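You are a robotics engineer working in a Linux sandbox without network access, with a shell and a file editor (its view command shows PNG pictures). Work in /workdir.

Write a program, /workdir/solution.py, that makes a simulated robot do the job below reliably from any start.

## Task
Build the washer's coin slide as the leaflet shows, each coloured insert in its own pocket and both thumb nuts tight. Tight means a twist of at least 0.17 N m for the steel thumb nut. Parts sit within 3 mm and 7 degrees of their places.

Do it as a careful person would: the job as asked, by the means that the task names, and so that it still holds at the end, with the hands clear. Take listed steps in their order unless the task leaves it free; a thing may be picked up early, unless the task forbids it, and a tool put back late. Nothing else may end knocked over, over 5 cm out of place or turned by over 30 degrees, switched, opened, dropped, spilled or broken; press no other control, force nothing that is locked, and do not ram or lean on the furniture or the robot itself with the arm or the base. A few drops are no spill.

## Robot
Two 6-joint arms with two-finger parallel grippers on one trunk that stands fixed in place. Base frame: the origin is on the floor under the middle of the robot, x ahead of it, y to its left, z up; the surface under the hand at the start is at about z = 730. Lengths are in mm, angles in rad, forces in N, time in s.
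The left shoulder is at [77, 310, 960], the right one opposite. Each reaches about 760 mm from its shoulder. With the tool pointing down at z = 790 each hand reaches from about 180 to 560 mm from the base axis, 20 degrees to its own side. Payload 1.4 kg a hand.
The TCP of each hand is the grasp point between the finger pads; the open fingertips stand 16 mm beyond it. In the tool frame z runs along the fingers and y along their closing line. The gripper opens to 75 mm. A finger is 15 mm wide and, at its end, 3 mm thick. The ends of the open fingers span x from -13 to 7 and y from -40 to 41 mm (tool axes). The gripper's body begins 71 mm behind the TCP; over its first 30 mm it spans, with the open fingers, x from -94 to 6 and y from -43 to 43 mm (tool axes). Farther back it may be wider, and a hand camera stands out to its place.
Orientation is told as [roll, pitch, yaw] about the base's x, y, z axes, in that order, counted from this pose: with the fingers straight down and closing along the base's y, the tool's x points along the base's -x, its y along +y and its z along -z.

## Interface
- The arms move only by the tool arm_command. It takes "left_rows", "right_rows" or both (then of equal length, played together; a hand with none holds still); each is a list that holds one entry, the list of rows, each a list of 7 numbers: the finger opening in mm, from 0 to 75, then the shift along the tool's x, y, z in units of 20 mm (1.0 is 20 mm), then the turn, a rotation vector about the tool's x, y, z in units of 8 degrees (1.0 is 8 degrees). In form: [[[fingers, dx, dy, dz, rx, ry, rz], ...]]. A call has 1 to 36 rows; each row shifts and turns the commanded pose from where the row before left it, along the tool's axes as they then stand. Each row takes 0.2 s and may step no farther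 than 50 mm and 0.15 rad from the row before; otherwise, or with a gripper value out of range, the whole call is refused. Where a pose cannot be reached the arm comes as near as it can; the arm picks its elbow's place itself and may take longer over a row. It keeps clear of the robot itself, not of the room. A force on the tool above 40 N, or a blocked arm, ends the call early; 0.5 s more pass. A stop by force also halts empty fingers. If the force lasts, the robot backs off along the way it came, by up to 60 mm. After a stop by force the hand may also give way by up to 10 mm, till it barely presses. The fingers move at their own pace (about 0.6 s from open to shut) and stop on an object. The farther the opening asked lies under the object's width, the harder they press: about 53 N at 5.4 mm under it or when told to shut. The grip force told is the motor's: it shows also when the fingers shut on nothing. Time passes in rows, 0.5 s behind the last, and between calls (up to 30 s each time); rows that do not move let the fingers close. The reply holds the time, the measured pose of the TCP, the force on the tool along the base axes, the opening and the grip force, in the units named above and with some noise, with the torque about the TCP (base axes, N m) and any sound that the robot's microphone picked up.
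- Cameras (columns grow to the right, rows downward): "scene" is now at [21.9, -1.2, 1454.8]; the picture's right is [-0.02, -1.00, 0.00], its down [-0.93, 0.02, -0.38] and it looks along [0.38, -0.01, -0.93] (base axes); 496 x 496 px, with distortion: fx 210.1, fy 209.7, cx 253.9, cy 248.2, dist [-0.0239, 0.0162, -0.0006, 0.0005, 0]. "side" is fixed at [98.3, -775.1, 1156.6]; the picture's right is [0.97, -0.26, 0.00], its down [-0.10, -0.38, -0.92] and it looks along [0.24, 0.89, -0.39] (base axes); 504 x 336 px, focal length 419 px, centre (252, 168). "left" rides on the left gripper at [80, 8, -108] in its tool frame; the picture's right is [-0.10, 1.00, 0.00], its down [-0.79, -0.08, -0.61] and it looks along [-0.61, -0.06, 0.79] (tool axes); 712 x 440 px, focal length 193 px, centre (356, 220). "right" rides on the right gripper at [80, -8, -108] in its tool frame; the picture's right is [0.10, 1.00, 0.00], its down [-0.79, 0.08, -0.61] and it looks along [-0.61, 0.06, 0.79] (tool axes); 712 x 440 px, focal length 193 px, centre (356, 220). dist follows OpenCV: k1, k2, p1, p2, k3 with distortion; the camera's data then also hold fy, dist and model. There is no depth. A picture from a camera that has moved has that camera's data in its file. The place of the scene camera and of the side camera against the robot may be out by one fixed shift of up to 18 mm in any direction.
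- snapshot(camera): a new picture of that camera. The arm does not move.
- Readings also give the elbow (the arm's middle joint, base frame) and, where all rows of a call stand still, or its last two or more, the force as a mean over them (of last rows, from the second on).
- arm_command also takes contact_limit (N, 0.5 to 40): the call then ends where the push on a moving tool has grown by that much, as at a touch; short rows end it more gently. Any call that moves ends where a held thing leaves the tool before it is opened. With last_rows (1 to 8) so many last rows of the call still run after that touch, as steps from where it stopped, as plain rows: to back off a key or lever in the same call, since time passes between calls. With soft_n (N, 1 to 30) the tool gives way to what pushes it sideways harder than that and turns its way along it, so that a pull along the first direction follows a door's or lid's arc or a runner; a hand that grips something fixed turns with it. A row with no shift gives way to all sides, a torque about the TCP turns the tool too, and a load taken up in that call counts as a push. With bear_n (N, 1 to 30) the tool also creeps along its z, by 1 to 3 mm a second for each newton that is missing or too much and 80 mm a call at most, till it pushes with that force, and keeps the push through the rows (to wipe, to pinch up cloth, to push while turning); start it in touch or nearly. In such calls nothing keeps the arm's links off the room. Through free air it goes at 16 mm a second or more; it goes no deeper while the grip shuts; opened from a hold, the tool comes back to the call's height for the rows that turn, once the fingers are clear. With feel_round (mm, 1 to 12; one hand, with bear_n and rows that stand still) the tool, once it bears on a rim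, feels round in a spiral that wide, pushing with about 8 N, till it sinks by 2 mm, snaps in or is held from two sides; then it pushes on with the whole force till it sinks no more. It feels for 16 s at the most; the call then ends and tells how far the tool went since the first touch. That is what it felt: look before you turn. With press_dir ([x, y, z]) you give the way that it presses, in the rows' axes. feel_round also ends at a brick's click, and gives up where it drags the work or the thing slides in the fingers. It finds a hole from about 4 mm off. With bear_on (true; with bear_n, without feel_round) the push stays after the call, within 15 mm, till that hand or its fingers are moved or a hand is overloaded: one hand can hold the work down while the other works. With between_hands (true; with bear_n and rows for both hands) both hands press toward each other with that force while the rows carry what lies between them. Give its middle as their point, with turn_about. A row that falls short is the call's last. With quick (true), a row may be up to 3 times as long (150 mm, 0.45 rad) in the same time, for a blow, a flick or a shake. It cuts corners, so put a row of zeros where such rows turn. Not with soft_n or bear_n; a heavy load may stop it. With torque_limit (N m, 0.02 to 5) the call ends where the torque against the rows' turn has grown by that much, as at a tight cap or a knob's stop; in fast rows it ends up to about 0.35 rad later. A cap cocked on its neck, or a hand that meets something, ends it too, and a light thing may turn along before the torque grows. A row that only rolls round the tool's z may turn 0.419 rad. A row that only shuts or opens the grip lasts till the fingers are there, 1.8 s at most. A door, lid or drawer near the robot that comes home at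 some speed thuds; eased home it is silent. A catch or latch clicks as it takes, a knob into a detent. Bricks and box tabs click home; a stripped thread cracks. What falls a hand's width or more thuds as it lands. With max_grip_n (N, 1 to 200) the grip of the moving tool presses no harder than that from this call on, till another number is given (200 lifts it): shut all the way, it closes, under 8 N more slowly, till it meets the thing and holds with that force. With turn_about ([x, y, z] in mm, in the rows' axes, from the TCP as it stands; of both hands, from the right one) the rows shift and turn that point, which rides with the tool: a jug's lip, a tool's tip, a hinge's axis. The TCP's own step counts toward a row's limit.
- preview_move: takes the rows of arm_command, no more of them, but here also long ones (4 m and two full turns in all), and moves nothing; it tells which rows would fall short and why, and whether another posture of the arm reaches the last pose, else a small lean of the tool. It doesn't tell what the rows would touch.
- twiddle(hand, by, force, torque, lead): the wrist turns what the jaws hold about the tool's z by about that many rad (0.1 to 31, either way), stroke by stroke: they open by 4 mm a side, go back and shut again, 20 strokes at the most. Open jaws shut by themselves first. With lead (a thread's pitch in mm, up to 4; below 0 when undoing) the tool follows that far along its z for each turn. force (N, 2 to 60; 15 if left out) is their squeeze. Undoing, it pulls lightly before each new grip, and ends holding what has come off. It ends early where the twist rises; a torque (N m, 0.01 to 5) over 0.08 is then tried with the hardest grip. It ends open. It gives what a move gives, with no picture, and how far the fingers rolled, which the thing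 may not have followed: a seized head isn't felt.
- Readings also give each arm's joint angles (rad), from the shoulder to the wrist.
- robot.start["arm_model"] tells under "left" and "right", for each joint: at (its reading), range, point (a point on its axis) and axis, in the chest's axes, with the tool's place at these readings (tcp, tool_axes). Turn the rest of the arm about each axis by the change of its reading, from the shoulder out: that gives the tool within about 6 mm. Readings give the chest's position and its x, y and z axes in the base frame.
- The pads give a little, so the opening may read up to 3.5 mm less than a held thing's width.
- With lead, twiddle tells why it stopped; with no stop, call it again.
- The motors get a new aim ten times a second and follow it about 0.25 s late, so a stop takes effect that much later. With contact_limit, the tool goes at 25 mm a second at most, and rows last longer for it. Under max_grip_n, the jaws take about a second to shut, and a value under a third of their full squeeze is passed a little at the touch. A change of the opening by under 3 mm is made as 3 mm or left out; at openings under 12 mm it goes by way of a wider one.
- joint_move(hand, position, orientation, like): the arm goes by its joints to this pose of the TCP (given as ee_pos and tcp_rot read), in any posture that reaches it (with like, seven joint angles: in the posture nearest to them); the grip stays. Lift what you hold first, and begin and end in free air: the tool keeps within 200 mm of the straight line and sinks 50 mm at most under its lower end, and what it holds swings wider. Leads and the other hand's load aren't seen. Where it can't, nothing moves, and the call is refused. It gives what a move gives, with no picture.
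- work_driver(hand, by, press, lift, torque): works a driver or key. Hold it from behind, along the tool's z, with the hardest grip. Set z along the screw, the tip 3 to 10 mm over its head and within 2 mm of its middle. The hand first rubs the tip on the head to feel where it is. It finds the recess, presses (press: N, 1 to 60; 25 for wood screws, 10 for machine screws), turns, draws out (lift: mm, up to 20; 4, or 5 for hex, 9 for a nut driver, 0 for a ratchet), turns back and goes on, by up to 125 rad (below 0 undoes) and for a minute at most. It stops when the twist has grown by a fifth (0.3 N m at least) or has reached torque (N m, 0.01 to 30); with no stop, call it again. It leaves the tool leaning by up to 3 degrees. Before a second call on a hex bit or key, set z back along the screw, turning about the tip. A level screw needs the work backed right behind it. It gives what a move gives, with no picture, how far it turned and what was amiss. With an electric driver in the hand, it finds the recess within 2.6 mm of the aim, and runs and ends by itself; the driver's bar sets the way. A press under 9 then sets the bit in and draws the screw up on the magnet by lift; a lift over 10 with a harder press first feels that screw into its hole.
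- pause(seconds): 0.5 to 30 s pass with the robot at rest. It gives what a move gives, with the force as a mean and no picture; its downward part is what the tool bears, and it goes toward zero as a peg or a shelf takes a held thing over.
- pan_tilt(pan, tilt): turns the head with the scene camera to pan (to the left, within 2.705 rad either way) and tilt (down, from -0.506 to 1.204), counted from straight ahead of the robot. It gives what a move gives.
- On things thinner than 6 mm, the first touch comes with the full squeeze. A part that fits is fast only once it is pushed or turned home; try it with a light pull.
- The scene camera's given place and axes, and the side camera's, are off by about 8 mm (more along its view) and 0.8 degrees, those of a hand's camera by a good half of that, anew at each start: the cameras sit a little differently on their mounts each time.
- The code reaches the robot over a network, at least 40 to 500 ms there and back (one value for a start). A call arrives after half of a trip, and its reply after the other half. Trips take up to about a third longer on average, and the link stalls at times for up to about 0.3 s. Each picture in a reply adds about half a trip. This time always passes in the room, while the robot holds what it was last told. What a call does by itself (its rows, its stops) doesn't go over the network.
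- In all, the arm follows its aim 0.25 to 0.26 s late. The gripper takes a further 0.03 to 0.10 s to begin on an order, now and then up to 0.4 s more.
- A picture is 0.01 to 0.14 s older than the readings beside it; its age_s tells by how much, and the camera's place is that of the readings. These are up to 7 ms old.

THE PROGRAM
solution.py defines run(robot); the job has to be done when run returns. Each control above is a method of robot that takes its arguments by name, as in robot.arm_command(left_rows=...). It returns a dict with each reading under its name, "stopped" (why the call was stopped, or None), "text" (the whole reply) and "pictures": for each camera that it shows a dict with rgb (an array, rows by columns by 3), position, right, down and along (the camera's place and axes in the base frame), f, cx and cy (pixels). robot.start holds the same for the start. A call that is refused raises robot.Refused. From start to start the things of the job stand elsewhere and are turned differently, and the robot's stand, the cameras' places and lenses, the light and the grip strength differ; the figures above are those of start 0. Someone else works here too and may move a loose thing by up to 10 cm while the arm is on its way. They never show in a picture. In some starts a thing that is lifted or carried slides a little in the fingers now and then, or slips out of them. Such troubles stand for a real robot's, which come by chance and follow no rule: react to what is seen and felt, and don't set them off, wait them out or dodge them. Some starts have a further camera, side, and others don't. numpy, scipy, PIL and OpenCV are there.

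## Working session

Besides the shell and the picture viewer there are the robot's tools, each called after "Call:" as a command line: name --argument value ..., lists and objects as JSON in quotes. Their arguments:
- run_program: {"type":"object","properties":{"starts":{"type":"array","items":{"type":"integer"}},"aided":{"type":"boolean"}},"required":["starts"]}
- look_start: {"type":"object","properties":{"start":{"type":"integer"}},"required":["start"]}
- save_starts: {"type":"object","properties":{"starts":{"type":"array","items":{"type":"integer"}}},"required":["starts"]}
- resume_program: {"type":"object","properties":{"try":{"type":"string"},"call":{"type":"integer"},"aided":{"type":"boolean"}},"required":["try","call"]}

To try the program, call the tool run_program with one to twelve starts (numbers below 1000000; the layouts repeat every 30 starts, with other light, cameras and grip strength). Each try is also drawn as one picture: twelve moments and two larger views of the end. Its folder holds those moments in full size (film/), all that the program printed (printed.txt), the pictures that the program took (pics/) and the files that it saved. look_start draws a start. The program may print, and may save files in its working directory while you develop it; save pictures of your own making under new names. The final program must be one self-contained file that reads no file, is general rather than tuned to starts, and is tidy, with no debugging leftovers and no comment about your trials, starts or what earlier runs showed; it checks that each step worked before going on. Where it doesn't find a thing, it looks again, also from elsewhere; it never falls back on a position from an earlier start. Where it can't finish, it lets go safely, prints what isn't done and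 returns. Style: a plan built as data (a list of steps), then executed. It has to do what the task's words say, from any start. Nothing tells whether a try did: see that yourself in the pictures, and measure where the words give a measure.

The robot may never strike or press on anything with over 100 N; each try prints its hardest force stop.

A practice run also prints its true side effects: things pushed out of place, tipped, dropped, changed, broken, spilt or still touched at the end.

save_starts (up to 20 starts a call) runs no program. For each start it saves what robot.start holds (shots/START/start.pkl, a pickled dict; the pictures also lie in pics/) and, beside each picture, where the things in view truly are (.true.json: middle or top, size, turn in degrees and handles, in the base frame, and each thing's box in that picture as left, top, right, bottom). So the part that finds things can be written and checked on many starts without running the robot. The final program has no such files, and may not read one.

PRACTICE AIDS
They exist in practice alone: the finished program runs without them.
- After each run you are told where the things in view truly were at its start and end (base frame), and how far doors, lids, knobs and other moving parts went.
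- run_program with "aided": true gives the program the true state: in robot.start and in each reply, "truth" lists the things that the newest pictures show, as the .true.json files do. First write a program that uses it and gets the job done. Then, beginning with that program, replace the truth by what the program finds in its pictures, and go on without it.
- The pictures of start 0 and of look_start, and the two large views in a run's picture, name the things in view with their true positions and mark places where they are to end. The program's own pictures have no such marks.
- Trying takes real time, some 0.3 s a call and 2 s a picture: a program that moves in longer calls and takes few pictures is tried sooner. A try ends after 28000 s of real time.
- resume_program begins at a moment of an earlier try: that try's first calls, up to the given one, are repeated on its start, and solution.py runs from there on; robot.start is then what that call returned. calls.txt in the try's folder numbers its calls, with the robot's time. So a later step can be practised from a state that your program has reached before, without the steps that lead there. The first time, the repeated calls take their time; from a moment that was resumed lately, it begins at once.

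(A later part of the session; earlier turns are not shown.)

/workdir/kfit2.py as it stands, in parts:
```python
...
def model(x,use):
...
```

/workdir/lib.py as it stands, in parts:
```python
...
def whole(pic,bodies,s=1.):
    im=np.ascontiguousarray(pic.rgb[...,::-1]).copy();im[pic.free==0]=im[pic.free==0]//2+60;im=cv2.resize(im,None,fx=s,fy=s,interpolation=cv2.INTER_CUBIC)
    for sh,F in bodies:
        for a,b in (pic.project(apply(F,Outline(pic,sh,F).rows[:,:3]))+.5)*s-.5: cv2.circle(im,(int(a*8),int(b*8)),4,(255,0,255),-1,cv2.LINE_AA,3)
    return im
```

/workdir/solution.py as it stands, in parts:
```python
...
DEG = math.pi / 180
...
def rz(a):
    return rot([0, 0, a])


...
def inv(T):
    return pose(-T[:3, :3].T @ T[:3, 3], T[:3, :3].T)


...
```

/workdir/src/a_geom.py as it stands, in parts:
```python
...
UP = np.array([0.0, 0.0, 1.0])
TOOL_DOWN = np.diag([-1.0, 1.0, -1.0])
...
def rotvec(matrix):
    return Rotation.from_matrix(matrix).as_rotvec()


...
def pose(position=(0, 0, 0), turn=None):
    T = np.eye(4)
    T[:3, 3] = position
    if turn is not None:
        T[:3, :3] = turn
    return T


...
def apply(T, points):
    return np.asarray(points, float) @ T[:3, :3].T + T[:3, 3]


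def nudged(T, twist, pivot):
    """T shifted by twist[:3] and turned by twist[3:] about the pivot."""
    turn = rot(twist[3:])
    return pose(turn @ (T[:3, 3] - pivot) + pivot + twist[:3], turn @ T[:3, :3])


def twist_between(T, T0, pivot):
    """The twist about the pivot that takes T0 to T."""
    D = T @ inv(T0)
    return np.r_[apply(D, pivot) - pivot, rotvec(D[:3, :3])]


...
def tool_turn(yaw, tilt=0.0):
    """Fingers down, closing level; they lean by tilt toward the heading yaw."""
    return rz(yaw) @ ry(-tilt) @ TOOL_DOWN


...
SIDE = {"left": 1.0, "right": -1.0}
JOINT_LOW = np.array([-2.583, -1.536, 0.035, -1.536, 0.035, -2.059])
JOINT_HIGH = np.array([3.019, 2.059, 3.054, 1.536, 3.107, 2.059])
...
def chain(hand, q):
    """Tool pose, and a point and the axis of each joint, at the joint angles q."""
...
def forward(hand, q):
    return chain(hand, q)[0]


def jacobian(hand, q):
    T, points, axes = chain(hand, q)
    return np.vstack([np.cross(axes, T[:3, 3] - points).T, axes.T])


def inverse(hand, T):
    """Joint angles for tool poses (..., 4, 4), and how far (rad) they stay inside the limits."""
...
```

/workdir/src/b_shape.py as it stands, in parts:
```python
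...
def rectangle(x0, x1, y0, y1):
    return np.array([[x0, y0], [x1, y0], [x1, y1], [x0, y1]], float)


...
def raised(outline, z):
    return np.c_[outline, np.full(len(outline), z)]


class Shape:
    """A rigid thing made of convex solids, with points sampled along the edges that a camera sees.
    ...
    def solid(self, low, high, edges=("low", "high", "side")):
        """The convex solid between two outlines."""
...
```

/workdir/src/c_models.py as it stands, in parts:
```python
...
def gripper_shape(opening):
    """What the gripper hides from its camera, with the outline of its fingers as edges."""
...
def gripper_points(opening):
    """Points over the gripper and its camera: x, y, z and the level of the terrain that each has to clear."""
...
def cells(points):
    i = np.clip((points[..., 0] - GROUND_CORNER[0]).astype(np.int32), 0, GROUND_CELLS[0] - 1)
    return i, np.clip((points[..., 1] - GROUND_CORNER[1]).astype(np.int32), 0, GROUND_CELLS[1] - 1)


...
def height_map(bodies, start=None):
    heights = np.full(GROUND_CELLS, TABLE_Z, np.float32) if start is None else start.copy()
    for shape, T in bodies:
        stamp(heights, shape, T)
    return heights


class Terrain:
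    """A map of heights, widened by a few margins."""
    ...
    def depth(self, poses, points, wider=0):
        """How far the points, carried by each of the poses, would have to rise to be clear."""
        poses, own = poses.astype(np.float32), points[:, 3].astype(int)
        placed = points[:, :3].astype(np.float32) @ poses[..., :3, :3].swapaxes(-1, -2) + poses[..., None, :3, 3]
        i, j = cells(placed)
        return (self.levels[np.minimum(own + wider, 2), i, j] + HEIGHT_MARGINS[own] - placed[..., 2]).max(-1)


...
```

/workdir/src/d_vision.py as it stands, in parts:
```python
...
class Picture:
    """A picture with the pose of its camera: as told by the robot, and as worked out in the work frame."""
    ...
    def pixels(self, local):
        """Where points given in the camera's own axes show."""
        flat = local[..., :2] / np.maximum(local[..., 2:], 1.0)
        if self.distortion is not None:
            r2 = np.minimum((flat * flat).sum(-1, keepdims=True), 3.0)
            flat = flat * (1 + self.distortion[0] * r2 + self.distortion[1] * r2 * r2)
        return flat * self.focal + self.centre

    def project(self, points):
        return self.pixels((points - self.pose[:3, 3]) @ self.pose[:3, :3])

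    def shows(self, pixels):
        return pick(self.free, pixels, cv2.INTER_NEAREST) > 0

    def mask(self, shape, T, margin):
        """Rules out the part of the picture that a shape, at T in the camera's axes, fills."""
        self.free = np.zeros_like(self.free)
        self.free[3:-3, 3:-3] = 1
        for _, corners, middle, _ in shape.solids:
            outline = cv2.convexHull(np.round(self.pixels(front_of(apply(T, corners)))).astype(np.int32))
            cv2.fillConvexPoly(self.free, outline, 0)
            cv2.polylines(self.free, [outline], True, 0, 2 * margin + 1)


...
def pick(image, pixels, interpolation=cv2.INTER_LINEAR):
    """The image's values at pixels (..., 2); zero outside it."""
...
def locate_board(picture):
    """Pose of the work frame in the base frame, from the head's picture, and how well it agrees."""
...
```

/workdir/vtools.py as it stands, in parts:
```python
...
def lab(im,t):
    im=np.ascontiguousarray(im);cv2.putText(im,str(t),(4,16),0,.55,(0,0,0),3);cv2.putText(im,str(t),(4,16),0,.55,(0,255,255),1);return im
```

View /workdir/start0/pics/000_scene.png

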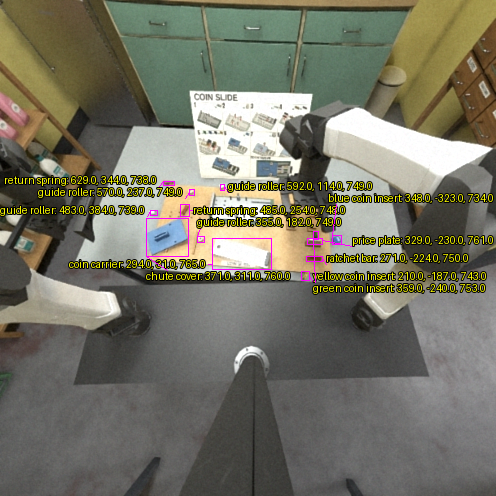

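```bash
cd /workdir && cat kfit2.py kfit3.py vtools.py solution.py | head -220; ls runs v | head -150; python -c "
import json,glob
d=json.load(open(glob.glob('shots/0/pics/*scene*.true.json')[0]))
for t in d['things']: print(t)
"
```

```text
from vtools import *
exec(open('src/a_geom.py').read())
np.set_printoptions(precision=2,suppress=True,linewidth=200)
L=pickle.load(open('views0.pkl','rb'));T,X,good,_=pickle.load(open('ba0.pkl','rb'))
I=[i for i in range(len(L)) if good[i]>60 and L[i]['cmd'] is not None]
def Q(l):
    h=l['cam'];rd=l['rd'];return np.array(rd[h+'_joint angles'])[[0,1,3,4,5,6]]
mount={}
for h in SIDE:
    M=np.array([inv(forward(h,Q(l)))@camT(l['pic']) for l in L if l['cam']==h]); m=np.median(M,0); u,s,v=np.linalg.svd(m[:3,:3]);m[:3,:3]=u@v;mount[h]=m
def grav(h,q):
    Tt,P,A=chain(h,q)
    c=[(P[1]+P[2])/2,(P[2]+P[3])/2,(P[3]+P[4])/2,P[4]+20*Tt[:3,2],apply(Tt,[-40,0,-90])];m=[1.2,1.0,.45,.4,.75]
    return np.array([sum(m[k]*9.81e-3*np.cross(c[k]-P[j],[0,0,-1])@A[j] for k in range(5) if k+1>=j) for j in range(6)])
D=[]
for i in I:
    l=L[i];h=l['cam'];q=inverse(h,camT(l['pic'])@inv(mount[h]))[0];D.append((h,q,grav(h,q),np.clip((l['cmd'][h]-q)/0.008,-1,1),T[i]))
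print(len(D),[sum(d[0]==h for d in D) for h in SIDE])
def model(x,use):
    G=pose(x[:3],rot(x[3:6]));out=[];Js=[]
    for h,q,g,sg,Tm in D:
        k=int(h=='right');p=x[7:].reshape(2,-1)[k]
        F=[np.ones(6),use[0]*g,use[1]*sg,use[2]*(q-[.4,.5,1.6,.6,1.57,0]),use[3]*np.tanh(g/.1)]
        qq=q+sum(p[6+6*n:12+6*n]*f for n,f in enumerate(F))
        Tt,P,A=chain(h,qq);C=Tt@mount[h]@pose(p[:3],rot(p[3:6]))
        Tm=Tm.copy();Tm[:3,3]=(Tm[:3,3]-[400,0,740])*(1+x[6]);Tm=G@Tm;rel=Tm[:3,3].copy();Tm[:3,3]+=[400,0,740]
        out.append(np.r_[C[:3,3]-Tm[:3,3],rotvec(C[:3,:3]@Tm[:3,:3].T)*200])
        J=np.zeros((6,len(x)));J[:3,:3]=-np.eye(3);J[:3,3:6]=-np.cross(np.eye(3),rel).T;J[3:,3:6]=-200*np.eye(3);J[:3,6]=-rel
        o=7+k*36;J[:3,o:o+3]=C[:3,:3];J[3:,o+3:o+6]=200*C[:3,:3]
        Jq=np.vstack([np.cross(A,C[:3,3]-P).T,200*A.T])
        for n,f in enumerate(F): J[:,o+6+6*n:o+12+6*n]=Jq*f
        Js.append(J)
    return np.array(out),np.array(Js)
sig=np.r_[[30]*3,[.1]*3,.05,np.tile(np.r_[[4]*3,[.008]*3,[.05]*6,[.02]*6,[.02]*6,[.03]*6,[.02]*6],2)]
res={}
for use in ((0,0,0,0),(1,0,0,0),(1,1,0,0),(1,0,1,0),(1,0,0,1),(1,1,0,1),(1,1,1,1)):
    x=np.zeros(len(sig))
    for it in range(15):
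        R,J=model(x,use);w=1/np.sqrt(1+(np.linalg.norm(R,axis=1)/(2 if it>2 else 50))**2)/.5
        A=(J*w[:,None,None]).reshape(-1,len(x))*sig;b=(R*w[:,None]).ravel()
        x-=sig*np.linalg.solve(A.T@A+np.eye(len(x)),A.T@b+x/sig)
    R,J=model(x,use);print(use,'med',np.median(np.abs(R),0)*1.48,'gauge',x[:3],x[3:6]/DEG,x[6]*100);res[use]=(x,R)
    if use in((1,0,0,0),(1,1,1,1)):
      for p in x[7:].reshape(2,-1): print('  mount',p[:3],p[3:6]/DEG,'off',p[6:12]/DEG,'\n   c',p[12:18]/DEG,'bl',p[18:24]/DEG,'\n   gain%',p[24:30]*100,'gs',p[30:]/DEG)
x,R=res[(1,1,1,1)]
print([(i,round(float(np.linalg.norm(r)),1)) for i,r in zip(I,R)])
pickle.dump((D,I,res,mount),open('kfit.pkl','wb'))
from vtools import *
exec(open('src/a_geom.py').read())
np.set_printoptions(precision=2,suppress=True,linewidth=200)
L=pickle.load(open('views0.pkl','rb'));T,good,k=pickle.load(open('g2.pkl','rb'))
T[:,:3,3]*=abs(k[0]);B=pose([k[1].real,k[1].imag,740],rz(np.angle(k[0])));pickle.dump((T,good,B),open('g3.pkl','wb'))
D,I,res,mount=pickle.load(open('kfit.pkl','rb'))
D=[(*d[:4],B@T[i]) for d,i in zip(D,I)]
def fitk(h,use,bs=(15,.03),verbose=False):
    sig=np.r_[[bs[0]]*3,[bs[1]]*3,[4.5]*3,[.008]*3,[.05]*6,[.02]*6,[.01]*6,[.03]*6,[.01]*6];x=np.zeros(len(sig))
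    for it in range(15):
        out=[];Js=[];foot=np.array([60,300*SIDE[h],960.]);G=pose(foot+x[:3],rot(x[3:6]))@pose(-foot)
        for hh,q,g,sg,Tm in D:
            if hh!=h: continue
            p=x[6:];F=[np.ones(6),use[0]*g,use[1]*sg,use[2]*(q-[.4,.5,1.6,.6,1.57,0]),use[3]*np.tanh(g/.1)]
            qq=q+sum(p[6+6*n:12+6*n]*f for n,f in enumerate(F))
            Tt,P,A=chain(h,qq);C=G@Tt@mount[h]@pose(p[:3],rot(p[3:6]));P=apply(G,P);A=A@G[:3,:3].T
            out.append(np.r_[C[:3,3]-Tm[:3,3],rotvec(C[:3,:3]@Tm[:3,:3].T)*200])
            J=np.zeros((6,len(x)));J[:3,:3]=np.eye(3);J[:3,3:6]=np.cross(np.eye(3),C[:3,3]-foot).T;J[3:,3:6]=200*np.eye(3)
            J[:3,6:9]=C[:3,:3];J[3:,9:12]=200*C[:3,:3];Jq=np.vstack([np.cross(A,C[:3,3]-P).T,200*A.T])
            for n,f in enumerate(F): J[:,12+6*n:18+6*n]=Jq*f
            Js.append(J)
        R=np.array(out);J=np.array(Js);w=1/np.sqrt(1+(np.linalg.norm(R,axis=1)/(2 if it>2 else 50))**2)/.5
        A=(J*w[:,None,None]).reshape(-1,len(x))*sig;b=(R*w[:,None]).ravel();H=A.T@A+np.eye(len(x))
        x-=sig*np.linalg.solve(H,A.T@b+x/sig)
    sd=np.sqrt(np.diag(np.linalg.inv(H)))*sig;p=x[6:]
    print(h,use,'med',np.median(np.abs(R),0)*1.48,'base',x[:3],x[3:6]/DEG,'+-',sd[:3])
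    if verbose: print('  mount',p[:3],p[3:6]/DEG,'off',p[6:12]/DEG,'\n   c',p[12:18]/DEG,'bl',p[18:24]/DEG,'\n   gain%',p[24:30]*100,'gs',p[30:]/DEG)
    return x,R
if __name__=='__main__':
  for h in SIDE:
    fitk(h,(1,1,0,0),(1e-3,1e-6),1);fitk(h,(1,1,1,1),(1e-3,1e-6),1)
    fitk(h,(0,0,0,0));fitk(h,(0,1,0,0));fitk(h,(1,1,0,0),verbose=1);fitk(h,(1,1,1,1),verbose=1)
import numpy as np, cv2, pickle
from plot import grid,panel
def camT(pic):
    T=np.eye(4);T[:3,0]=pic['right'];T[:3,1]=pic['down'];T[:3,2]=pic['along'];T[:3,3]=pic['position']
    u,s,v=np.linalg.svd(T[:3,:3]);T[:3,:3]=u@v
    return T
def virt(pic,p,size=70,n=400,T=None,gain=1.0,interp=cv2.INTER_CUBIC):
    T=camT(pic) if T is None else T
    d=np.array(p,float)-T[:3,3];D=np.linalg.norm(d);d/=D
    r=np.cross(d,[0,0,1.]);r/=np.linalg.norm(r);dn=np.cross(d,r)
    g=(np.arange(n)-n/2+.5)/n*size
    X=(D*d+g[None,:,None]*r+g[:,None,None]*dn)@T[:3,:3]
    u=X[...,0]/X[...,2]*pic['f']+pic['cx'];v=X[...,1]/X[...,2]*pic['f']+pic['cy']
    im=cv2.remap(np.ascontiguousarray(pic['rgb'][...,::-1]),u.astype('f4'),v.astype('f4'),interp)
    return np.clip(im*float(gain),0,255).astype('u1') if gain!=1 else im
def lab(im,t):
    im=np.ascontiguousarray(im);cv2.putText(im,str(t),(4,16),0,.55,(0,0,0),3);cv2.putText(im,str(t),(4,16),0,.55,(0,255,255),1);return im
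import math
import numpy as np
import cv2
from scipy.spatial.transform import Rotation

# ---------------------------------------------------------------- poses

DEG = math.pi / 180
TOOL_DOWN = np.diag([-1.0, 1.0, -1.0])


def rot(vector):
    return cv2.Rodrigues(np.asarray(vector, float))[0]


def rotvec(matrix):
    return Rotation.from_matrix(matrix).as_rotvec()


def rx(a):
    return rot([a, 0, 0])


def ry(a):
    return rot([0, a, 0])


def rz(a):
    return rot([0, 0, a])


def pose(position=(0, 0, 0), turn=None):
    T = np.eye(4)
    T[:3, 3] = position
    if turn is not None:
        T[:3, :3] = turn
    return T


def inv(T):
    return pose(-T[:3, :3].T @ T[:3, 3], T[:3, :3].T)


def apply(T, points):
    return np.asarray(points, float) @ T[:3, :3].T + T[:3, 3]


def unit(v):
    v = np.asarray(v, float)
    return v / (np.linalg.norm(v, axis=-1, keepdims=True) + 1e-12)


def wrap(a):
    return (a + math.pi) % (2 * math.pi) - math.pi


def tool_turn(yaw, tilt=0.0):
    """Fingers down, closing level; they lean by tilt toward the heading yaw."""
    return rz(yaw) @ ry(-tilt) @ TOOL_DOWN


# ---------------------------------------------------------------- kinematics

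SIDE = {"left": 1.0, "right": -1.0}
JOINT_LOW = np.array([-2.583, -1.536, 0.035, -1.536, 0.035, -2.059])
JOINT_HIGH = np.array([3.019, 2.059, 3.054, 1.536, 3.107, 2.059])
UPPER_ARM, FOREARM, FOREARM_BEND = 264.0, math.hypot(245, 60), math.atan2(60, 245)
WRIST, WRIST_TO_TCP = 74.0, np.array([44.0, 0.0, 166.2])


def chain(hand, q):
    """Tool pose, and a point and the axis of each joint, at the joint angles q."""
    s = SIDE[hand]
    R = rz(-s * q[0])
    foot = np.array([60.0, 300.0 * s, 960.0])
    pitch_axis = R[:, 1]
    shoulder = foot + 20 * R[:, 0]
    elbow = shoulder + R @ ry(q[1]) @ [0, 0, UPPER_ARM]
    cuff = elbow + R @ ry(q[1] + q[2] - FOREARM_BEND) @ [0, 0, FOREARM]
    R = R @ ry(q[1] + q[2] + q[3])
    wrist = cuff + WRIST * R[:, 2]
    swing_axis = -s * R[:, 0]
    R = R @ rx(-s * q[4]) @ ry(q[5])
    roll_axis = R[:, 1]
    R = R @ rx(s * math.pi / 2)
    points = np.array([foot, shoulder, elbow, cuff, wrist, wrist])
    axes = np.array([[0, 0, -s], pitch_axis, pitch_axis, pitch_axis, swing_axis, roll_axis])
    return pose(wrist + R @ WRIST_TO_TCP, R), points, axes


def forward(hand, q):
    return chain(hand, q)[0]


def jacobian(hand, q):
    T, points, axes = chain(hand, q)
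    return np.vstack([np.cross(axes, T[:3, 3] - points).T, axes.T])


def inverse(hand, T):
    """Joint angles for tool poses (..., 4, 4), and how far (rad) they stay inside the limits."""
    s = SIDE[hand]
    R = T[..., :3, :3]
    w = T[..., :3, 3] - R @ WRIST_TO_TCP - [60.0, 300.0 * s, 960.0]
    heading = np.arctan2(w[..., 1], w[..., 0])
    c, n = np.cos(heading)[..., None], np.sin(heading)[..., None]
    out, side, up = c * R[..., 0, :] + n * R[..., 1, :], c * R[..., 1, :] - n * R[..., 0, :], R[..., 2, :]
    pitch = np.arctan2(out[..., 2], up[..., 2]) % (2 * math.pi)
    swing = np.arccos(np.clip(-s * side[..., 2], -1, 1))
    across = np.cos(pitch)[..., None] * out - np.sin(pitch)[..., None] * up
    roll = np.arctan2(s * across[..., 1], across[..., 0])
    a = np.hypot(w[..., 0], w[..., 1]) - 20 - WRIST * np.sin(pitch)
    b = w[..., 2] - WRIST * np.cos(pitch)
    cos_bend = (a * a + b * b - UPPER_ARM ** 2 - FOREARM ** 2) / (2 * UPPER_ARM * FOREARM)
    bend = np.arccos(np.clip(cos_bend, -1, 1))
    lift = np.arctan2(a, b) - np.arctan2(FOREARM * np.sin(bend), UPPER_ARM + FOREARM * np.cos(bend))
    elbow = bend + FOREARM_BEND
    q = np.stack([-s * heading, lift, elbow, pitch - lift - elbow, swing, roll], -1)
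    room = np.minimum(q - JOINT_LOW, JOINT_HIGH - q).min(-1)
    stretch = np.where(cos_bend < 1, bend - 0.2, -0.2 - (cos_bend - 1))
    return q, np.minimum(room, stretch)

import pickle, time
BAND=np.array([[0.008,-0.008],[0.028,-0.032],[0.008,-0.026],[0.022,-0.017],[0.016,-0.016],[0.016,-0.016]])
runs:
003_start2
004_start0
005_start0
005_start1
005_start2
005_start3
006_start0
007_start0

v:
a.png
b.png
c.png
m0.png
m1.png
m2.png
m3.png
m4.png
{'name': 'coin carrier', 'centre': [294.0, 31.0, 765.0], 'size': [202.0, 58.0, 34.0], 'yaw': -107.0, 'tilt': 10, 'foot_top_z': [740.0, 790.0], 'box': [212, 238, 271, 269]}
{'name': 'guide roller', 'centre': [592.0, 114.0, 749.0], 'size': [18.0, 18.0, 18.0], 'yaw': 54.0, 'tilt': 0, 'foot_top_z': [740.0, 758.0], 'box': [220, 184, 224, 190]}
{'name': 'guide roller', 'centre': [355.0, 182.0, 749.0], 'size': [18.0, 18.0, 18.0], 'yaw': -12.0, 'tilt': 0, 'foot_top_z': [740.0, 758.0], 'box': [197, 236, 204, 242]}
{'name': 'guide roller', 'centre': [570.0, 237.0, 749.0], 'size': [18.0, 18.0, 18.0], 'yaw': 55.0, 'tilt': 0, 'foot_top_z': [740.0, 758.0], 'box': [189, 189, 194, 195]}
{'name': 'guide roller', 'centre': [483.0, 384.0, 739.0], 'size': [18.0, 18.0, 18.0], 'yaw': 0.0, 'tilt': 90, 'foot_top_z': [728.0, 750.0], 'box': [150, 210, 157, 215]}
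{'name': 'return spring', 'centre': [485.0, 254.0, 748.0], 'size': [44.0, 16.0, 16.0], 'yaw': -21.0, 'tilt': 0, 'foot_top_z': [740.0, 756.0], 'box': [180, 204, 189, 216]}
{'name': 'return spring', 'centre': [629.0, 344.0, 738.0], 'size': [44.0, 16.0, 16.0], 'yaw': 82.0, 'tilt': 0, 'foot_top_z': [730.0, 746.0], 'box': [163, 181, 174, 185]}
{'name': 'ratchet bar', 'centre': [271.0, -224.0, 750.0], 'size': [51.0, 12.0, 21.0], 'yaw': -96.0, 'tilt': 0, 'foot_top_z': [740.0, 761.0], 'box': [306, 256, 322, 261]}
{'name': 'yellow coin insert', 'centre': [210.0, -187.0, 743.0], 'size': [26.0, 8.0, 27.0], 'yaw': -35.0, 'tilt': 0, 'foot_top_z': [730.0, 757.0], 'box': [301, 271, 309, 280]}
{'name': 'black blank insert', 'centre': [587.0, -273.0, 743.0], 'size': [26.0, 8.0, 27.0], 'yaw': -174.0, 'tilt': 90, 'foot_top_z': [730.0, 756.0]}
{'name': 'blue coin insert', 'centre': [348.0, -323.0, 734.0], 'size': [26.0, 8.0, 27.0], 'yaw': 21.0, 'tilt': 90, 'foot_top_z': [730.0, 738.0], 'box': [332, 235, 341, 244]}
{'name': 'green coin insert', 'centre': [359.0, -240.0, 753.0], 'size': [26.0, 8.0, 27.0], 'yaw': -178.0, 'tilt': 0, 'foot_top_z': [740.0, 767.0], 'box': [313, 231, 318, 239]}
{'name': 'black blank insert', 'centre': [405.0, -289.0, 753.0], 'size': [26.0, 8.0, 27.0], 'yaw': 127.0, 'tilt': 0, 'foot_top_z': [740.0, 767.0]}
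{'name': 'yellow coin insert', 'centre': [567.0, -145.0, 753.0], 'size': [26.0, 8.0, 27.0], 'yaw': -13.0, 'tilt': 0, 'foot_top_z': [740.0, 767.0]}
{'name': 'chute cover', 'centre': [371.0, 311.0, 760.0], 'size': [142.0, 100.0, 26.0], 'yaw': -67.0, 'tilt': 7, 'foot_top_z': [736.0, 784.0], 'box': [146, 218, 188, 256]}
{'name': 'price plate', 'centre': [329.0, -230.0, 761.0], 'size': [43.0, 5.0, 42.0], 'yaw': -96.0, 'tilt': 0, 'foot_top_z': [740.0, 782.0], 'box': [307, 238, 322, 244]}
```

```bash
cd /workdir && cat > t2.py <<'E'
from lib import *
ims=[]
for s in range(30):
    st=pickle.load(open(f'shots/{s}/start.pkl','rb'));p=Picture(st['pictures']['scene'])
    B,ag=locate_board(p);p.pose=inv(B)@p.told
    L=pose([167.5,-32,0],rz(2*DEG))
    u=np.linspace(-330,330,300);v=np.linspace(370,-130,228)
    X=np.stack(np.broadcast_arrays(v[:,None]*.5,-u[None,:],v[:,None]*.866),-1)
    im=np.ascontiguousarray(pick(p.rgb,p.project(apply(L,X)),cv2.INTER_CUBIC)[...,::-1])
    f=lambda a,b:(int((a+330)/660*299),int((370-b)/500*227))
    cv2.rectangle(im,f(-210,-11),f(210,286),(255,0,255),1);ims.append(lab(im,s))
cv2.imwrite('v/a.png',np.vstack([np.hstack(ims[i:i+6]) for i in range(0,30,6)]))
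E
python t2.py; cat plot.py
```

```text
import numpy as np, cv2
COL=[(200,0,0),(0,0,220),(0,150,0),(160,0,160),(0,140,200),(90,90,90),(200,160,0),(0,0,0)]
def panel(series,w=420,h=280,title='',dots=False):
    im=np.full((h,w,3),255,np.uint8)
    X=np.concatenate([np.asarray(s[0],float) for s in series]);Y=np.concatenate([np.asarray(s[1],float) for s in series])
    x0,x1,y0,y1=X.min(),X.max()+1e-9,Y.min(),Y.max()+1e-9
    f=lambda x,y:(int(50+(x-x0)/(x1-x0)*(w-60)),int(h-20-(y-y0)/(y1-y0)*(h-40)))
    for t in np.linspace(y0,y1,5):
        cv2.line(im,f(x0,t),f(x1,t),(230,230,230));cv2.putText(im,'%.3g'%t,(0,f(x0,t)[1]),0,.35,(0,0,0))
    for t in np.linspace(x0,x1,5): cv2.putText(im,'%.3g'%t,(f(t,y0)[0]-15,h-5),0,.35,(0,0,0))
    if y0<0<y1: cv2.line(im,f(x0,0),f(x1,0),(150,150,150))
    for i,(x,y) in enumerate(series):
        P=[f(a,b) for a,b in zip(x,y)]
        if not dots: cv2.polylines(im,[np.array(P)],False,COL[i%8],1,cv2.LINE_AA)
        for p in P: cv2.circle(im,p,1 if not dots else 2,COL[i%8],-1)
    cv2.putText(im,title,(60,12),0,.45,(0,0,0))
    return im
def grid(ims,n,out=None):
    ims=list(ims)
    while len(ims)%n: ims.append(np.zeros_like(ims[0]))
    g=np.vstack([np.hstack(ims[i:i+n]) for i in range(0,len(ims),n)])
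    if out: cv2.imwrite(out,g)
    return g
```

View /workdir/v/a.png

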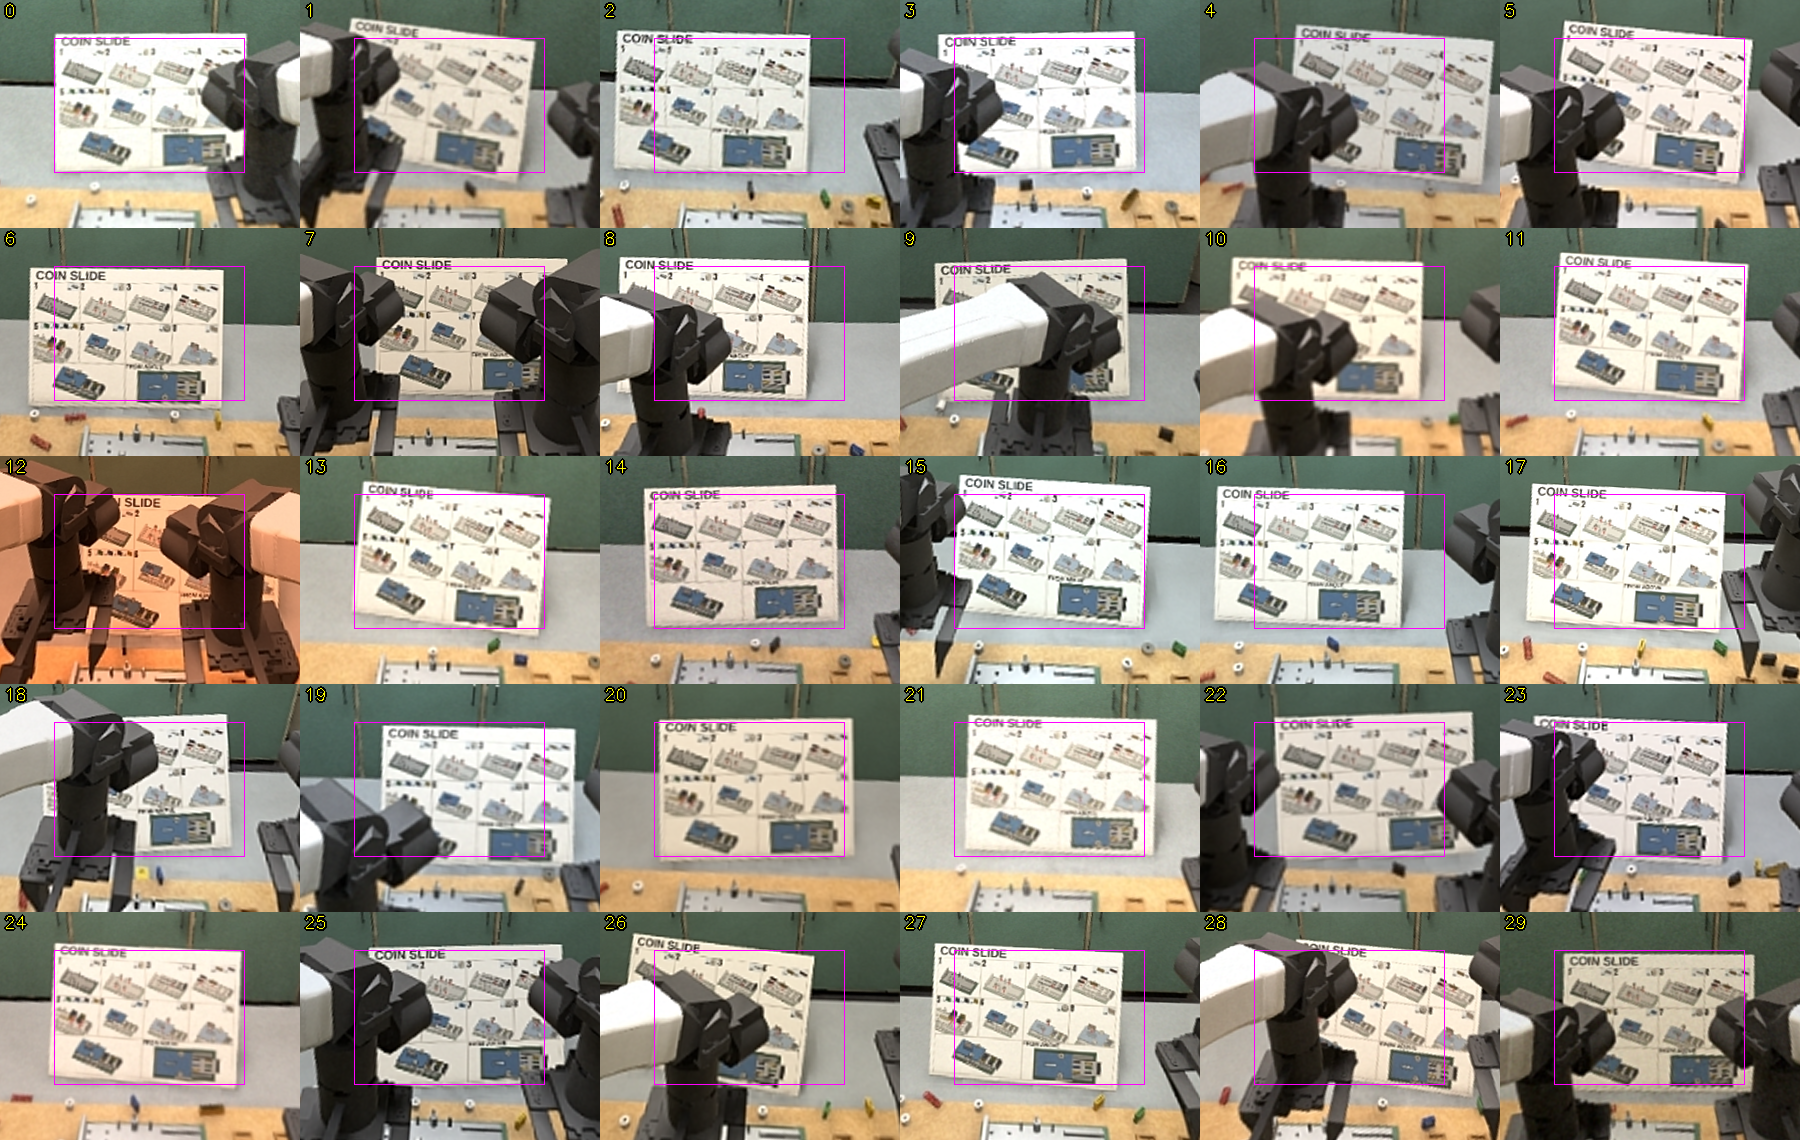

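```bash
cd /workdir && python - <<'E'
s=open('src/a_geom.py').read()
s=s.replace('''def inverse(hand, T):
    """Joint angles for tool poses (..., 4, 4), and how far (rad) they stay inside the limits."""''','''def inverse(hand, T, offsets=np.zeros(6)):
    """Joint readings for tool poses (..., 4, 4), and how far (rad) they stay inside the limits."""''')
s=s.replace("swing, roll], -1)\n","swing, roll], -1) - offsets\n")
s=s.replace("stretch = np.where(cos_bend < 1, bend - 0.2, -0.2 - (cos_bend - 1))","stretch = bend - np.maximum(cos_bend - 1, 0) - 0.2 - max(offsets[2], 0)")
open('src/a_geom.py','w').write(s)
E
cat > src/e_arm.py <<'E'


# ---------------------------------------------------------------- what the readings mean

LINK_WEIGHTS = np.array([11.8, 9.8, 4.4, 3.9, 7.4])


def weight_torques(hand, q, load):
    """The torque (N m) that the arm's weight and a load (N) put on each joint."""
    T, points, axes = chain(hand, q)
    centres = np.vstack([(points[1:4] + points[2:5]) / 2, apply(T, [[-44, 0, -146], [-40, 0, -90], [0, 0, 0]])])
    levers = (np.cross(centres - points[:, None], -UP) * axes[:, None]).sum(2)
    return np.triu(levers, -1) @ np.r_[LINK_WEIGHTS, load] / 1000


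class Calibration:
    """Where an arm's tool and camera truly are in the work frame, learnt from the camera's pictures.

    Its errors are: a twist of the arm's foot, a twist of the camera's mount, and for each joint
    an offset, a sag under torque and a play. A stance is (joint readings, torques, the motors' lean)."""

    EXPECTED = np.r_[np.zeros(24), [-0.003, -0.0014, -0.001, -0.001, -0.002, -0.0014]]
    SPREAD = np.r_[[20] * 3, [0.03] * 3, [4.5] * 3, [0.008] * 3, [0.05] * 6, [0.01] * 6, [0.0015] * 6]
    SLOP = np.diag(np.r_[[0.35] * 3, [0.0012] * 3] ** 2)

    def __init__(self, hand, board):
        self.hand, self.board = hand, board
        self.sightings = []
        self.fingers = np.zeros(6), np.zeros((6, 6))
        self.covariance = np.diag(self.SPREAD ** 2)
        self.adopt(self.EXPECTED)

    def adopt(self, errors):
        self.errors, self.offsets = errors, errors[12:18]
        self.foot = apply(inv(self.board), [60.0, 300.0 * SIDE[self.hand], 960.0])
        self.base = nudged(inv(self.board), errors[:6], self.foot)
        self.mount = nudged(CAMERA_MOUNT[self.hand], errors[6:12], CAMERA_MOUNT[self.hand][:3, 3])

    def bends(self, torques, lean):
        return self.offsets + self.errors[18:24] * torques + self.errors[24:] * lean

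    def tool(self, stance):
        return self.base @ forward(self.hand, stance[0] + self.bends(*stance[1:]))

    def camera(self, stance):
        """The camera's pose, and how it twists with each of the errors."""
        q, torques, lean = stance
        T, points, axes = chain(self.hand, q + self.bends(torques, lean))
        T, points, axes = self.base @ T, apply(self.base, points), axes @ self.base[:3, :3].T
        camera = T @ self.mount
        foot = np.eye(6)
        foot[:3, 3:] = np.cross(np.eye(3), camera[:3, 3] - self.foot - self.errors[:3]).T
        joints = np.vstack([np.cross(axes, camera[:3, 3] - points).T, axes.T])
        return camera, np.hstack([foot, np.kron(np.eye(2), T[:3, :3]), joints, joints * torques, joints * lean])

    def expect(self, stance):
        """The camera's pose and its covariance."""
        camera, J = self.camera(stance)
        return camera, J @ self.covariance @ J.T + 2 * self.SLOP

    def learn(self, stance, camera, H, b):
        """Takes in where a picture shows the camera to be: H and b are the normal equations at that pose."""
        soften = np.linalg.inv(np.eye(6) + H @ self.SLOP)
        self.sightings.append((stance, camera, soften @ H, soften @ b))
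        self.solve()

    def solve(self):
        for _ in range(3):
            H = np.diag(self.SPREAD ** -2)
            b = H @ (self.EXPECTED - self.errors)
            H[6:12, 6:12] += self.fingers[1]
            b[6:12] += self.fingers[1] @ (self.fingers[0] - self.errors[6:12])
            for stance, seen, own_H, own_b in self.sightings:
                camera, J = self.camera(stance)
                miss = twist_between(camera, seen, seen[:3, 3])
                trust = 1 / (1 + miss @ own_H @ miss / 30) if len(self.sightings) > 4 and _ else 1
                H += trust * J.T @ own_H @ J
                b += trust * J.T @ (own_b - own_H @ miss)
            self.covariance = np.linalg.inv(H)
            self.adopt(self.errors + self.covariance @ b)

    def reach(self, poses):
        """Rough joint readings for tool poses, and the room that they leave to the joints' limits."""
        return inverse(self.hand, inv(self.base) @ poses, self.offsets)

    def aim(self, T, load, lean):
        q = self.reach(T)[0]
        return q + self.offsets - self.bends(weight_torques(self.hand, q, load), lean)


# ---------------------------------------------------------------- moving an arm

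FRICTION_LAGS = np.array([[-0.008, -0.032, -0.026, -0.017, -0.016, -0.016],
                          [0.008, 0.028, 0.008, 0.022, 0.016, 0.016]])
READING_WEIGHTS = np.r_[[0.2] * 3, [0.001] * 3] ** -2
JOINTS = np.arange(6)


class Arm:
    """Moves one arm in the work frame. Each joint stops short of its command by a lag that friction sets."""

    def __init__(self, robot, hand):
        self.robot, self.hand = robot, hand
        self.model = Calibration(hand, pose([480, 0, BOARD_HEIGHT]))
        self.lags = FRICTION_LAGS.copy()
        self.opening, self.load = FULL_OPENING, 0.0
        self.read(robot.start)
        self.command, self.lost = self.q, True

    def read(self, reply):
        joints = np.array(reply[self.hand + "_joint angles"])[[0, 1, 3, 4, 5, 6]]
        turn = Rotation.from_euler("xyz", reply[self.hand + "_tcp_rot"]).as_matrix() @ TOOL_DOWN
        told, J = forward(self.hand, joints), jacobian(self.hand, joints)
        miss = twist_between(pose(reply[self.hand + "_ee_pos"], turn), told, told[:3, 3])
        weighted = J.T * READING_WEIGHTS
        self.q = joints + np.linalg.solve(weighted @ J + READING_WEIGHTS[-1] * np.eye(6), weighted @ miss)
        self.width, self.reply = reply[self.hand + "_gripper_width"], reply

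    def lean(self):
        return np.clip((self.command - self.q) / 0.008, -1, 1)

    def stance(self):
        return self.q, weight_torques(self.hand, self.q, self.load), self.lean()

    def tool(self):
        return self.model.tool(self.stance())

    def recommand(self):
        """Gives the arm a fresh command, just over where it stands, so that the command is known again."""
        T = pose([0, 0, 3]) @ forward(self.hand, self.q)
        angles = Rotation.from_matrix(T[:3, :3] @ TOOL_DOWN).as_euler("xyz")
        self.read(self.robot.joint_move(hand=self.hand, position=T[:3, 3].tolist(), orientation=angles.tolist(),
                                        like=np.insert(self.q, 2, 0).tolist()))
        self.command, self.lost = inverse(self.hand, T)[0], False

    def send(self, commands, **options):
        """Plays a list of joint commands; tells whether all of them ran."""
        rows, last = [], self.command
        for q in np.clip(commands, JOINT_LOW + 0.002, JOINT_HIGH - 0.002):
            speed = jacobian(self.hand, (q + last) / 2) @ (q - last)
            count = int(max(np.linalg.norm(speed[:3]) / 44, np.linalg.norm(speed[3:]) / 0.135)) + 1
            poses = [forward(self.hand, x) for x in np.linspace(last, q, count + 1)]
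            for step in (inv(a) @ b for a, b in zip(poses, poses[1:])):
                rows.append(np.r_[self.opening, step[:3, 3] / 20, rotvec(step[:3, :3]) / (8 * DEG)].tolist())
            last = q
        for first in range(0, len(rows), 36):
            self.read(self.robot.arm_command(**{self.hand + "_rows": [rows[first:first + 36]]}, **options))
            if self.reply["stopped"] or any("out of reach" in key for key in self.reply):
                self.command, self.lost = self.q, True
                return False
        self.command = last
        return True

    def follow(self, path, share=1.0, rest=1):
        """Leads the joints along a path of readings, each ahead by its lag; the last rows stand still."""
        commands, lead, reached, start = [], self.command - self.q, self.q, self.q
        for q in path:
            moving, way = np.abs(q - reached) > 0.0012, (q > reached).astype(int)
            lead = np.where(moving, share * self.lags[way, JOINTS], lead)
            reached = np.where(moving, q, reached)
            commands.append(reached + lead)
        done = self.send(commands + commands[-1:] * rest)
        lag, way = self.command - self.q, (lead > self.lags.mean(0)).astype(int)
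        slid = done & (np.abs(self.q - start) > 0.003) & (np.abs(lag - FRICTION_LAGS[way, JOINTS]) < 0.015)
        self.lags[way, JOINTS] += slid * 0.6 * (lag - self.lags[way, JOINTS])
        return done

    def travel(self, goal, terrain, points, clearance=15.0):
        """Goes to a tool pose by the joints, rising over whatever is in the way."""
        if self.lost:
            self.recommand()
        start, end = self.model.reach(np.array([self.tool(), goal]))[0]
        length = np.abs(end - start) @ [450, 350, 300, 200, 170, 170]
        poses = np.array([self.model.base @ forward(self.hand, q + self.model.offsets)
                          for q in np.linspace(start, end, int(length / 25) + 2)])
        needed = poses[:, 2, 3] + terrain.depth(poses, points, 2) + clearance
        level = np.linspace(poses[0, 2, 3], poses[-1, 2, 3], len(poses))
        needed = np.max([np.pad(needed, 4, "edge")[k:k + len(poses)] for k in range(2, 7)] + [level], 0)
        ends = poses[[0, -1]]
        poses[:, 2, 3] = np.minimum(np.maximum.accumulate(needed), np.maximum.accumulate(needed[::-1])[::-1])
        way = list(poses[1:-1:2])
        rise = [poses[0]] * (2 if poses[0, 2, 3] > ends[0, 2, 3] + 10 else 0)
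        sink = [poses[-1]] * (2 if poses[-1, 2, 3] > ends[1, 2, 3] + 10 else 0)
        return self.follow([self.model.aim(T, self.load, np.zeros(6)) for T in rise + way + sink + [goal]], rest=2)

    def snapshot(self):
        """A picture of the hand's camera, posed as the readings suggest."""
        picture = Picture(self.robot.snapshot(camera=self.hand)["pictures"][self.hand])
        self.q = inverse(self.hand, picture.told @ inv(CAMERA_MOUNT[self.hand]))[0]
        picture.stance = self.stance()
        picture.pose, picture.doubt = self.model.expect(picture.stance)
        picture.mask(gripper_shape(round(self.width)), inv(self.model.mount), 4)
        return picture
E
cat > src/f_views.py <<'E'


# ---------------------------------------------------------------- choosing where to look from

def sight_lines(cameras, points, sample, terrain):
    """Direction from each camera to each point, and how sharply it shows there (0 where it is hidden)."""
    rays = (points - cameras[:, None, :3, 3]).astype(np.float32)
    local = rays @ cameras[:, :3, :3].astype(np.float32)
    distance = np.linalg.norm(rays, axis=2)
    visible = sample.shows(sample.pixels(local)) & (local[..., 2] > 0.5 * distance)
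    directions = rays / distance[..., None]
    for back in (22, 32, 45, 65):
        passing = points.astype(np.float32) - back * directions
        visible &= terrain.heights[cells(passing)] < passing[..., 2]
    return directions, visible * np.minimum(-1.6 * directions[..., 2], 1) / np.maximum(distance / 170, 1) ** 3


def choose_views(arm, terrain, points, pictures, count, lowest):
    """Tool poses whose pictures add most to what the given ones show of the points."""
    foot, poses = arm.model.foot, []
    low, high = points[:, :2].min(0) - [160, 110], points[:, :2].max(0) + [20, 110]
    turns = np.array([tool_turn(yaw, tilt) for yaw, tilt in product((-1.4, -0.7, 0, 0.7, 1.4), (-0.3, 0.05, 0.4, 0.7))])
    for x, y, z in product(np.arange(low[0], high[0], 40), np.arange(low[1], high[1], 40), (lowest, lowest + 45)):
        poses.append(np.tile(pose([x, y, z]), (len(turns), 1, 1)))
        poses[-1][:, :3, :3] = rz(math.atan2(y - foot[1], x - foot[0])) @ turns
    poses = np.concatenate(poses)
    q, room = arm.model.reach(poses)
    good = (room > 0.12) & (q[:, 0] < 1.0) & (q[:, 2] < 2.65)
    good[good] = terrain.depth(poses[good], gripper_points(FULL_OPENING), 2) < -0.4 * lowest
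    poses, q = poses[good], q[good]
    if not len(poses):
        return []
    sample = Picture(arm.robot.start["pictures"][arm.hand])
    sample.mask(gripper_shape(FULL_OPENING), inv(arm.model.mount), 16)
    directions, sharpness = sight_lines(poses @ arm.model.mount, points, sample, terrain)
    known = np.tile(0.03 * np.eye(3), (len(points), 1, 1))

    def take_in(d, s):
        known[:] += s[:, None, None] * (np.eye(3) - d[:, :, None] * d[:, None, :])

    for picture in pictures:
        take_in(*(x[0] for x in sight_lines(picture.pose[None], points, picture, terrain)))
    chosen = []
    for _ in range(count):
        doubt = np.linalg.inv(known).astype(np.float32)
        along = (directions.swapaxes(0, 1) @ doubt * directions.swapaxes(0, 1)).sum(2).T
        gain = np.log1p(sharpness * (np.trace(doubt, axis1=1, axis2=2) - along)).sum(1)
        novelty = np.min([np.abs(q - q[k]).max(1) for k in chosen] + [np.ones(len(q))], 0)
        chosen.append((gain * (1 + 0.5 * novelty)).argmax())
        take_in(directions[chosen[-1]], sharpness[chosen[-1]])
    ordered, last = [], arm.q
    while chosen:
        ordered.append(chosen.pop(np.abs(q[chosen] - last).max(1).argmin()))
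        last = q[ordered[-1]]
    return list(poses[ordered])
E
python - <<'E'
s=open('/workdir/src/d_vision.py').read()
s=s.replace("self.free[3:-3, 3:-3] = 1","self.free[margin:-margin, margin:-margin] = 1")
open('/workdir/src/d_vision.py','w').write(s)
E
cat > src/x_dev.py <<'E'


import pickle, time
class Spy:
    """dev: wraps the robot and logs calls"""
    def __init__(s,r): s._r=r; s.start=r.start; s.Refused=r.Refused; s.calls=[]; s.truth=r.start.get('truth'); s.arms={}
    def __getattr__(s,n):
        f=getattr(s._r,n)
        def g(**kw):
            t=time.time(); r=f(**kw)
            if isinstance(r,dict):
                s.calls.append((n,kw,{k:v for k,v in r.items() if k not in('pictures','truth')},time.time()-t))
                if r.get('truth'): s.truth=r['truth']
                if r.get('stopped') or any('out of reach' in k for k in r): print('STOP',len(s.calls),n,r.get('stopped'),[(k,v) for k,v in r.items() if 'out of reach' in k])
            return r
        return g
MOVES=[]
_send=Arm.send
def send(self,commands,**o):
    q0=self.q.copy();c0=self.command.copy();r=_send(self,commands,**o)
    MOVES.append(dict(hand=self.hand,q0=q0,c0=c0,cs=np.array(commands),q=self.q.copy(),ok=r,t=self.reply['t'],load=self.load));return r
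Arm.send=send
E
cat > exp_survey.py <<'E'

def run(robot):
    robot=Spy(robot);t0=time.process_time()
    arms={h:Arm(robot,h) for h in SIDE}
    scene=Picture(robot.start["pictures"]["scene"]);B,ag=locate_board(scene)
    wide=Shape(50.).solid(raised(rectangle(-2,170,-290,290),0),raised(rectangle(148,170,-290,290),268),())
    def terr(B): return Terrain(height_map([(FIXTURE,np.eye(4)),(wide,pose([135,0,-10])),(DECK,inv(B)),(Shape(50.).box(-250,130,-390,360,0,45,edges=()),np.eye(4))]))
    terrain=terr(B);P=gripper_points(FULL_OPENING)
    def park(a):
        T=a.model.base@pose([230,480*SIDE[a.hand],960],tool_turn(.8*SIDE[a.hand],0));a.travel(T,terrain,P,40)
    for a in arms.values(): a.model=Calibration(a.hand,B);park(a)
    sd=robot.snapshot(camera="scene")["pictures"]["scene"];scene=Picture(sd);B,ag=locate_board(scene);terrain=terr(B)
    out=dict(B=B,scene=sd,truth0=robot.start.get('truth'),pics={},start={h:robot.start['pictures'][h] for h in SIDE});allp=[]
    for h,a in arms.items():
        a.model=Calibration(h,B)
        pts=np.array(list(product(np.arange(-255,171,30.),np.arange(-30,410,30.)*SIDE[h]-15,[12.])))
        views=choose_views(a,terrain,pts,[],9,105);out['pics'][h]=[]
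        for T in views:
            a.travel(T,terrain,P,30);p=a.snapshot();out['pics'][h].append(p);MOVES[-1]['snap']=a.q.copy()
        park(a)
    out['pics']={h:[p.__dict__ for p in v] for h,v in out['pics'].items()}
    out['moves']=MOVES;out['calls']=robot.calls
    pickle.dump(out,open('log.pkl','wb'));print('agree',round(ag,2),'cpu',round(time.process_time()-t0))
E
cat > mk.sh <<'E'
#!/bin/bash
cd /workdir; cat src/[a-w]_*.py src/x_dev.py "$@" > solution.py; python -m py_compile solution.py
E
chmod +x mk.sh; ./mk.sh exp_survey.py
cat > t3.py <<'E'
from lib import *
class R: pass
r=R();r.start=pickle.load(open('shots/21/start.pkl','rb'))
B,ag=locate_board(Picture(r.start['pictures']['scene']))
t=time.time()
wide=Shape(50.).solid(raised(rectangle(-2,170,-290,290),0),raised(rectangle(148,170,-290,290),268),())
terrain=Terrain(height_map([(FIXTURE,np.eye(4)),(wide,pose([135,0,-10])),(DECK,inv(B))]));print(time.time()-t)
for h in SIDE:
    a=Arm(r,h);a.model=Calibration(h,B);t=time.time()
    pts=np.array(list(product(np.arange(-255,171,30.),np.arange(-30,410,30.)*SIDE[h]-15,[12.])))
    V=choose_views(a,terrain,pts,[],9,105);print(time.time()-t)
    for T in V: print(T[:3,3].round(),a.model.reach(T)[0])
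p=Picture(r.start['pictures']['left']);p.mask(gripper_shape(75),inv(CAMERA_MOUNT['left']),4)
H=terrain.levels[1][300:1000,200:1400][::-1,::-1];H=cv2.resize(np.clip(H*3+40,0,255).astype('u1'),(754,440),interpolation=cv2.INTER_AREA)
cv2.imwrite('v/a.png',np.hstack([whole(p,[]),np.dstack([H]*3)]))
E
python t3.py
```

```text
0.16683340072631836
1.0039253234863281
[-55. 285. 105.] [-0.21  0.98  0.9   1.21  1.17 -1.44]
[-55.  85. 105.] [ 0.29  1.14  0.59  1.36  1.54 -0.65]
[ 65. 205. 105.] [ 0.02  0.96  1.07  0.41  1.57 -0.  ]
[ 65.  85. 105.] [0.3  1.16 0.66 0.79 2.04 0.65]
[-55.  45. 105.] [0.38 0.96 0.94 1.19 1.97 1.44]
[-175.   45.  105.] [0.59 0.52 1.77 0.88 2.27 1.6 ]
[-135.  205.  105.] [0.11 0.34 2.08 0.21 2.07 0.7 ]
[-215.  165.  105.] [ 0.07 -0.03  2.57 -0.09  1.57  0.  ]
[-135.  245.  105.] [-0.25  0.36  2.05  0.22  1.07 -0.7 ]
0.7718615531921387
[ -95. -195.  105.] [0.47 0.6  1.6  0.54 1.57 0.  ]
[  25. -155.  105.] [0.51 0.97 1.01 0.62 2.05 0.66]
[ -95. -155.  105.] [0.59 0.87 1.11 1.11 1.97 1.44]
[-175.  -75.  105.] [0.93 0.86 1.18 1.09 2.27 1.55]
[-215. -195.  105.] [0.81 0.2  2.27 0.17 2.08 0.72]
[ -55. -315.  105.] [ 0.07  0.46  1.91  0.26  1.08 -0.69]
[ -95. -315.  105.] [ 0.16  0.57  1.62  0.9   1.17 -1.45]
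[  25. -355.  105.] [-0.08  1.06  0.82  1.25  0.87 -1.54]
[ -15. -155.  105.] [ 0.42  1.07  0.75  1.02  1.31 -0.69]
```

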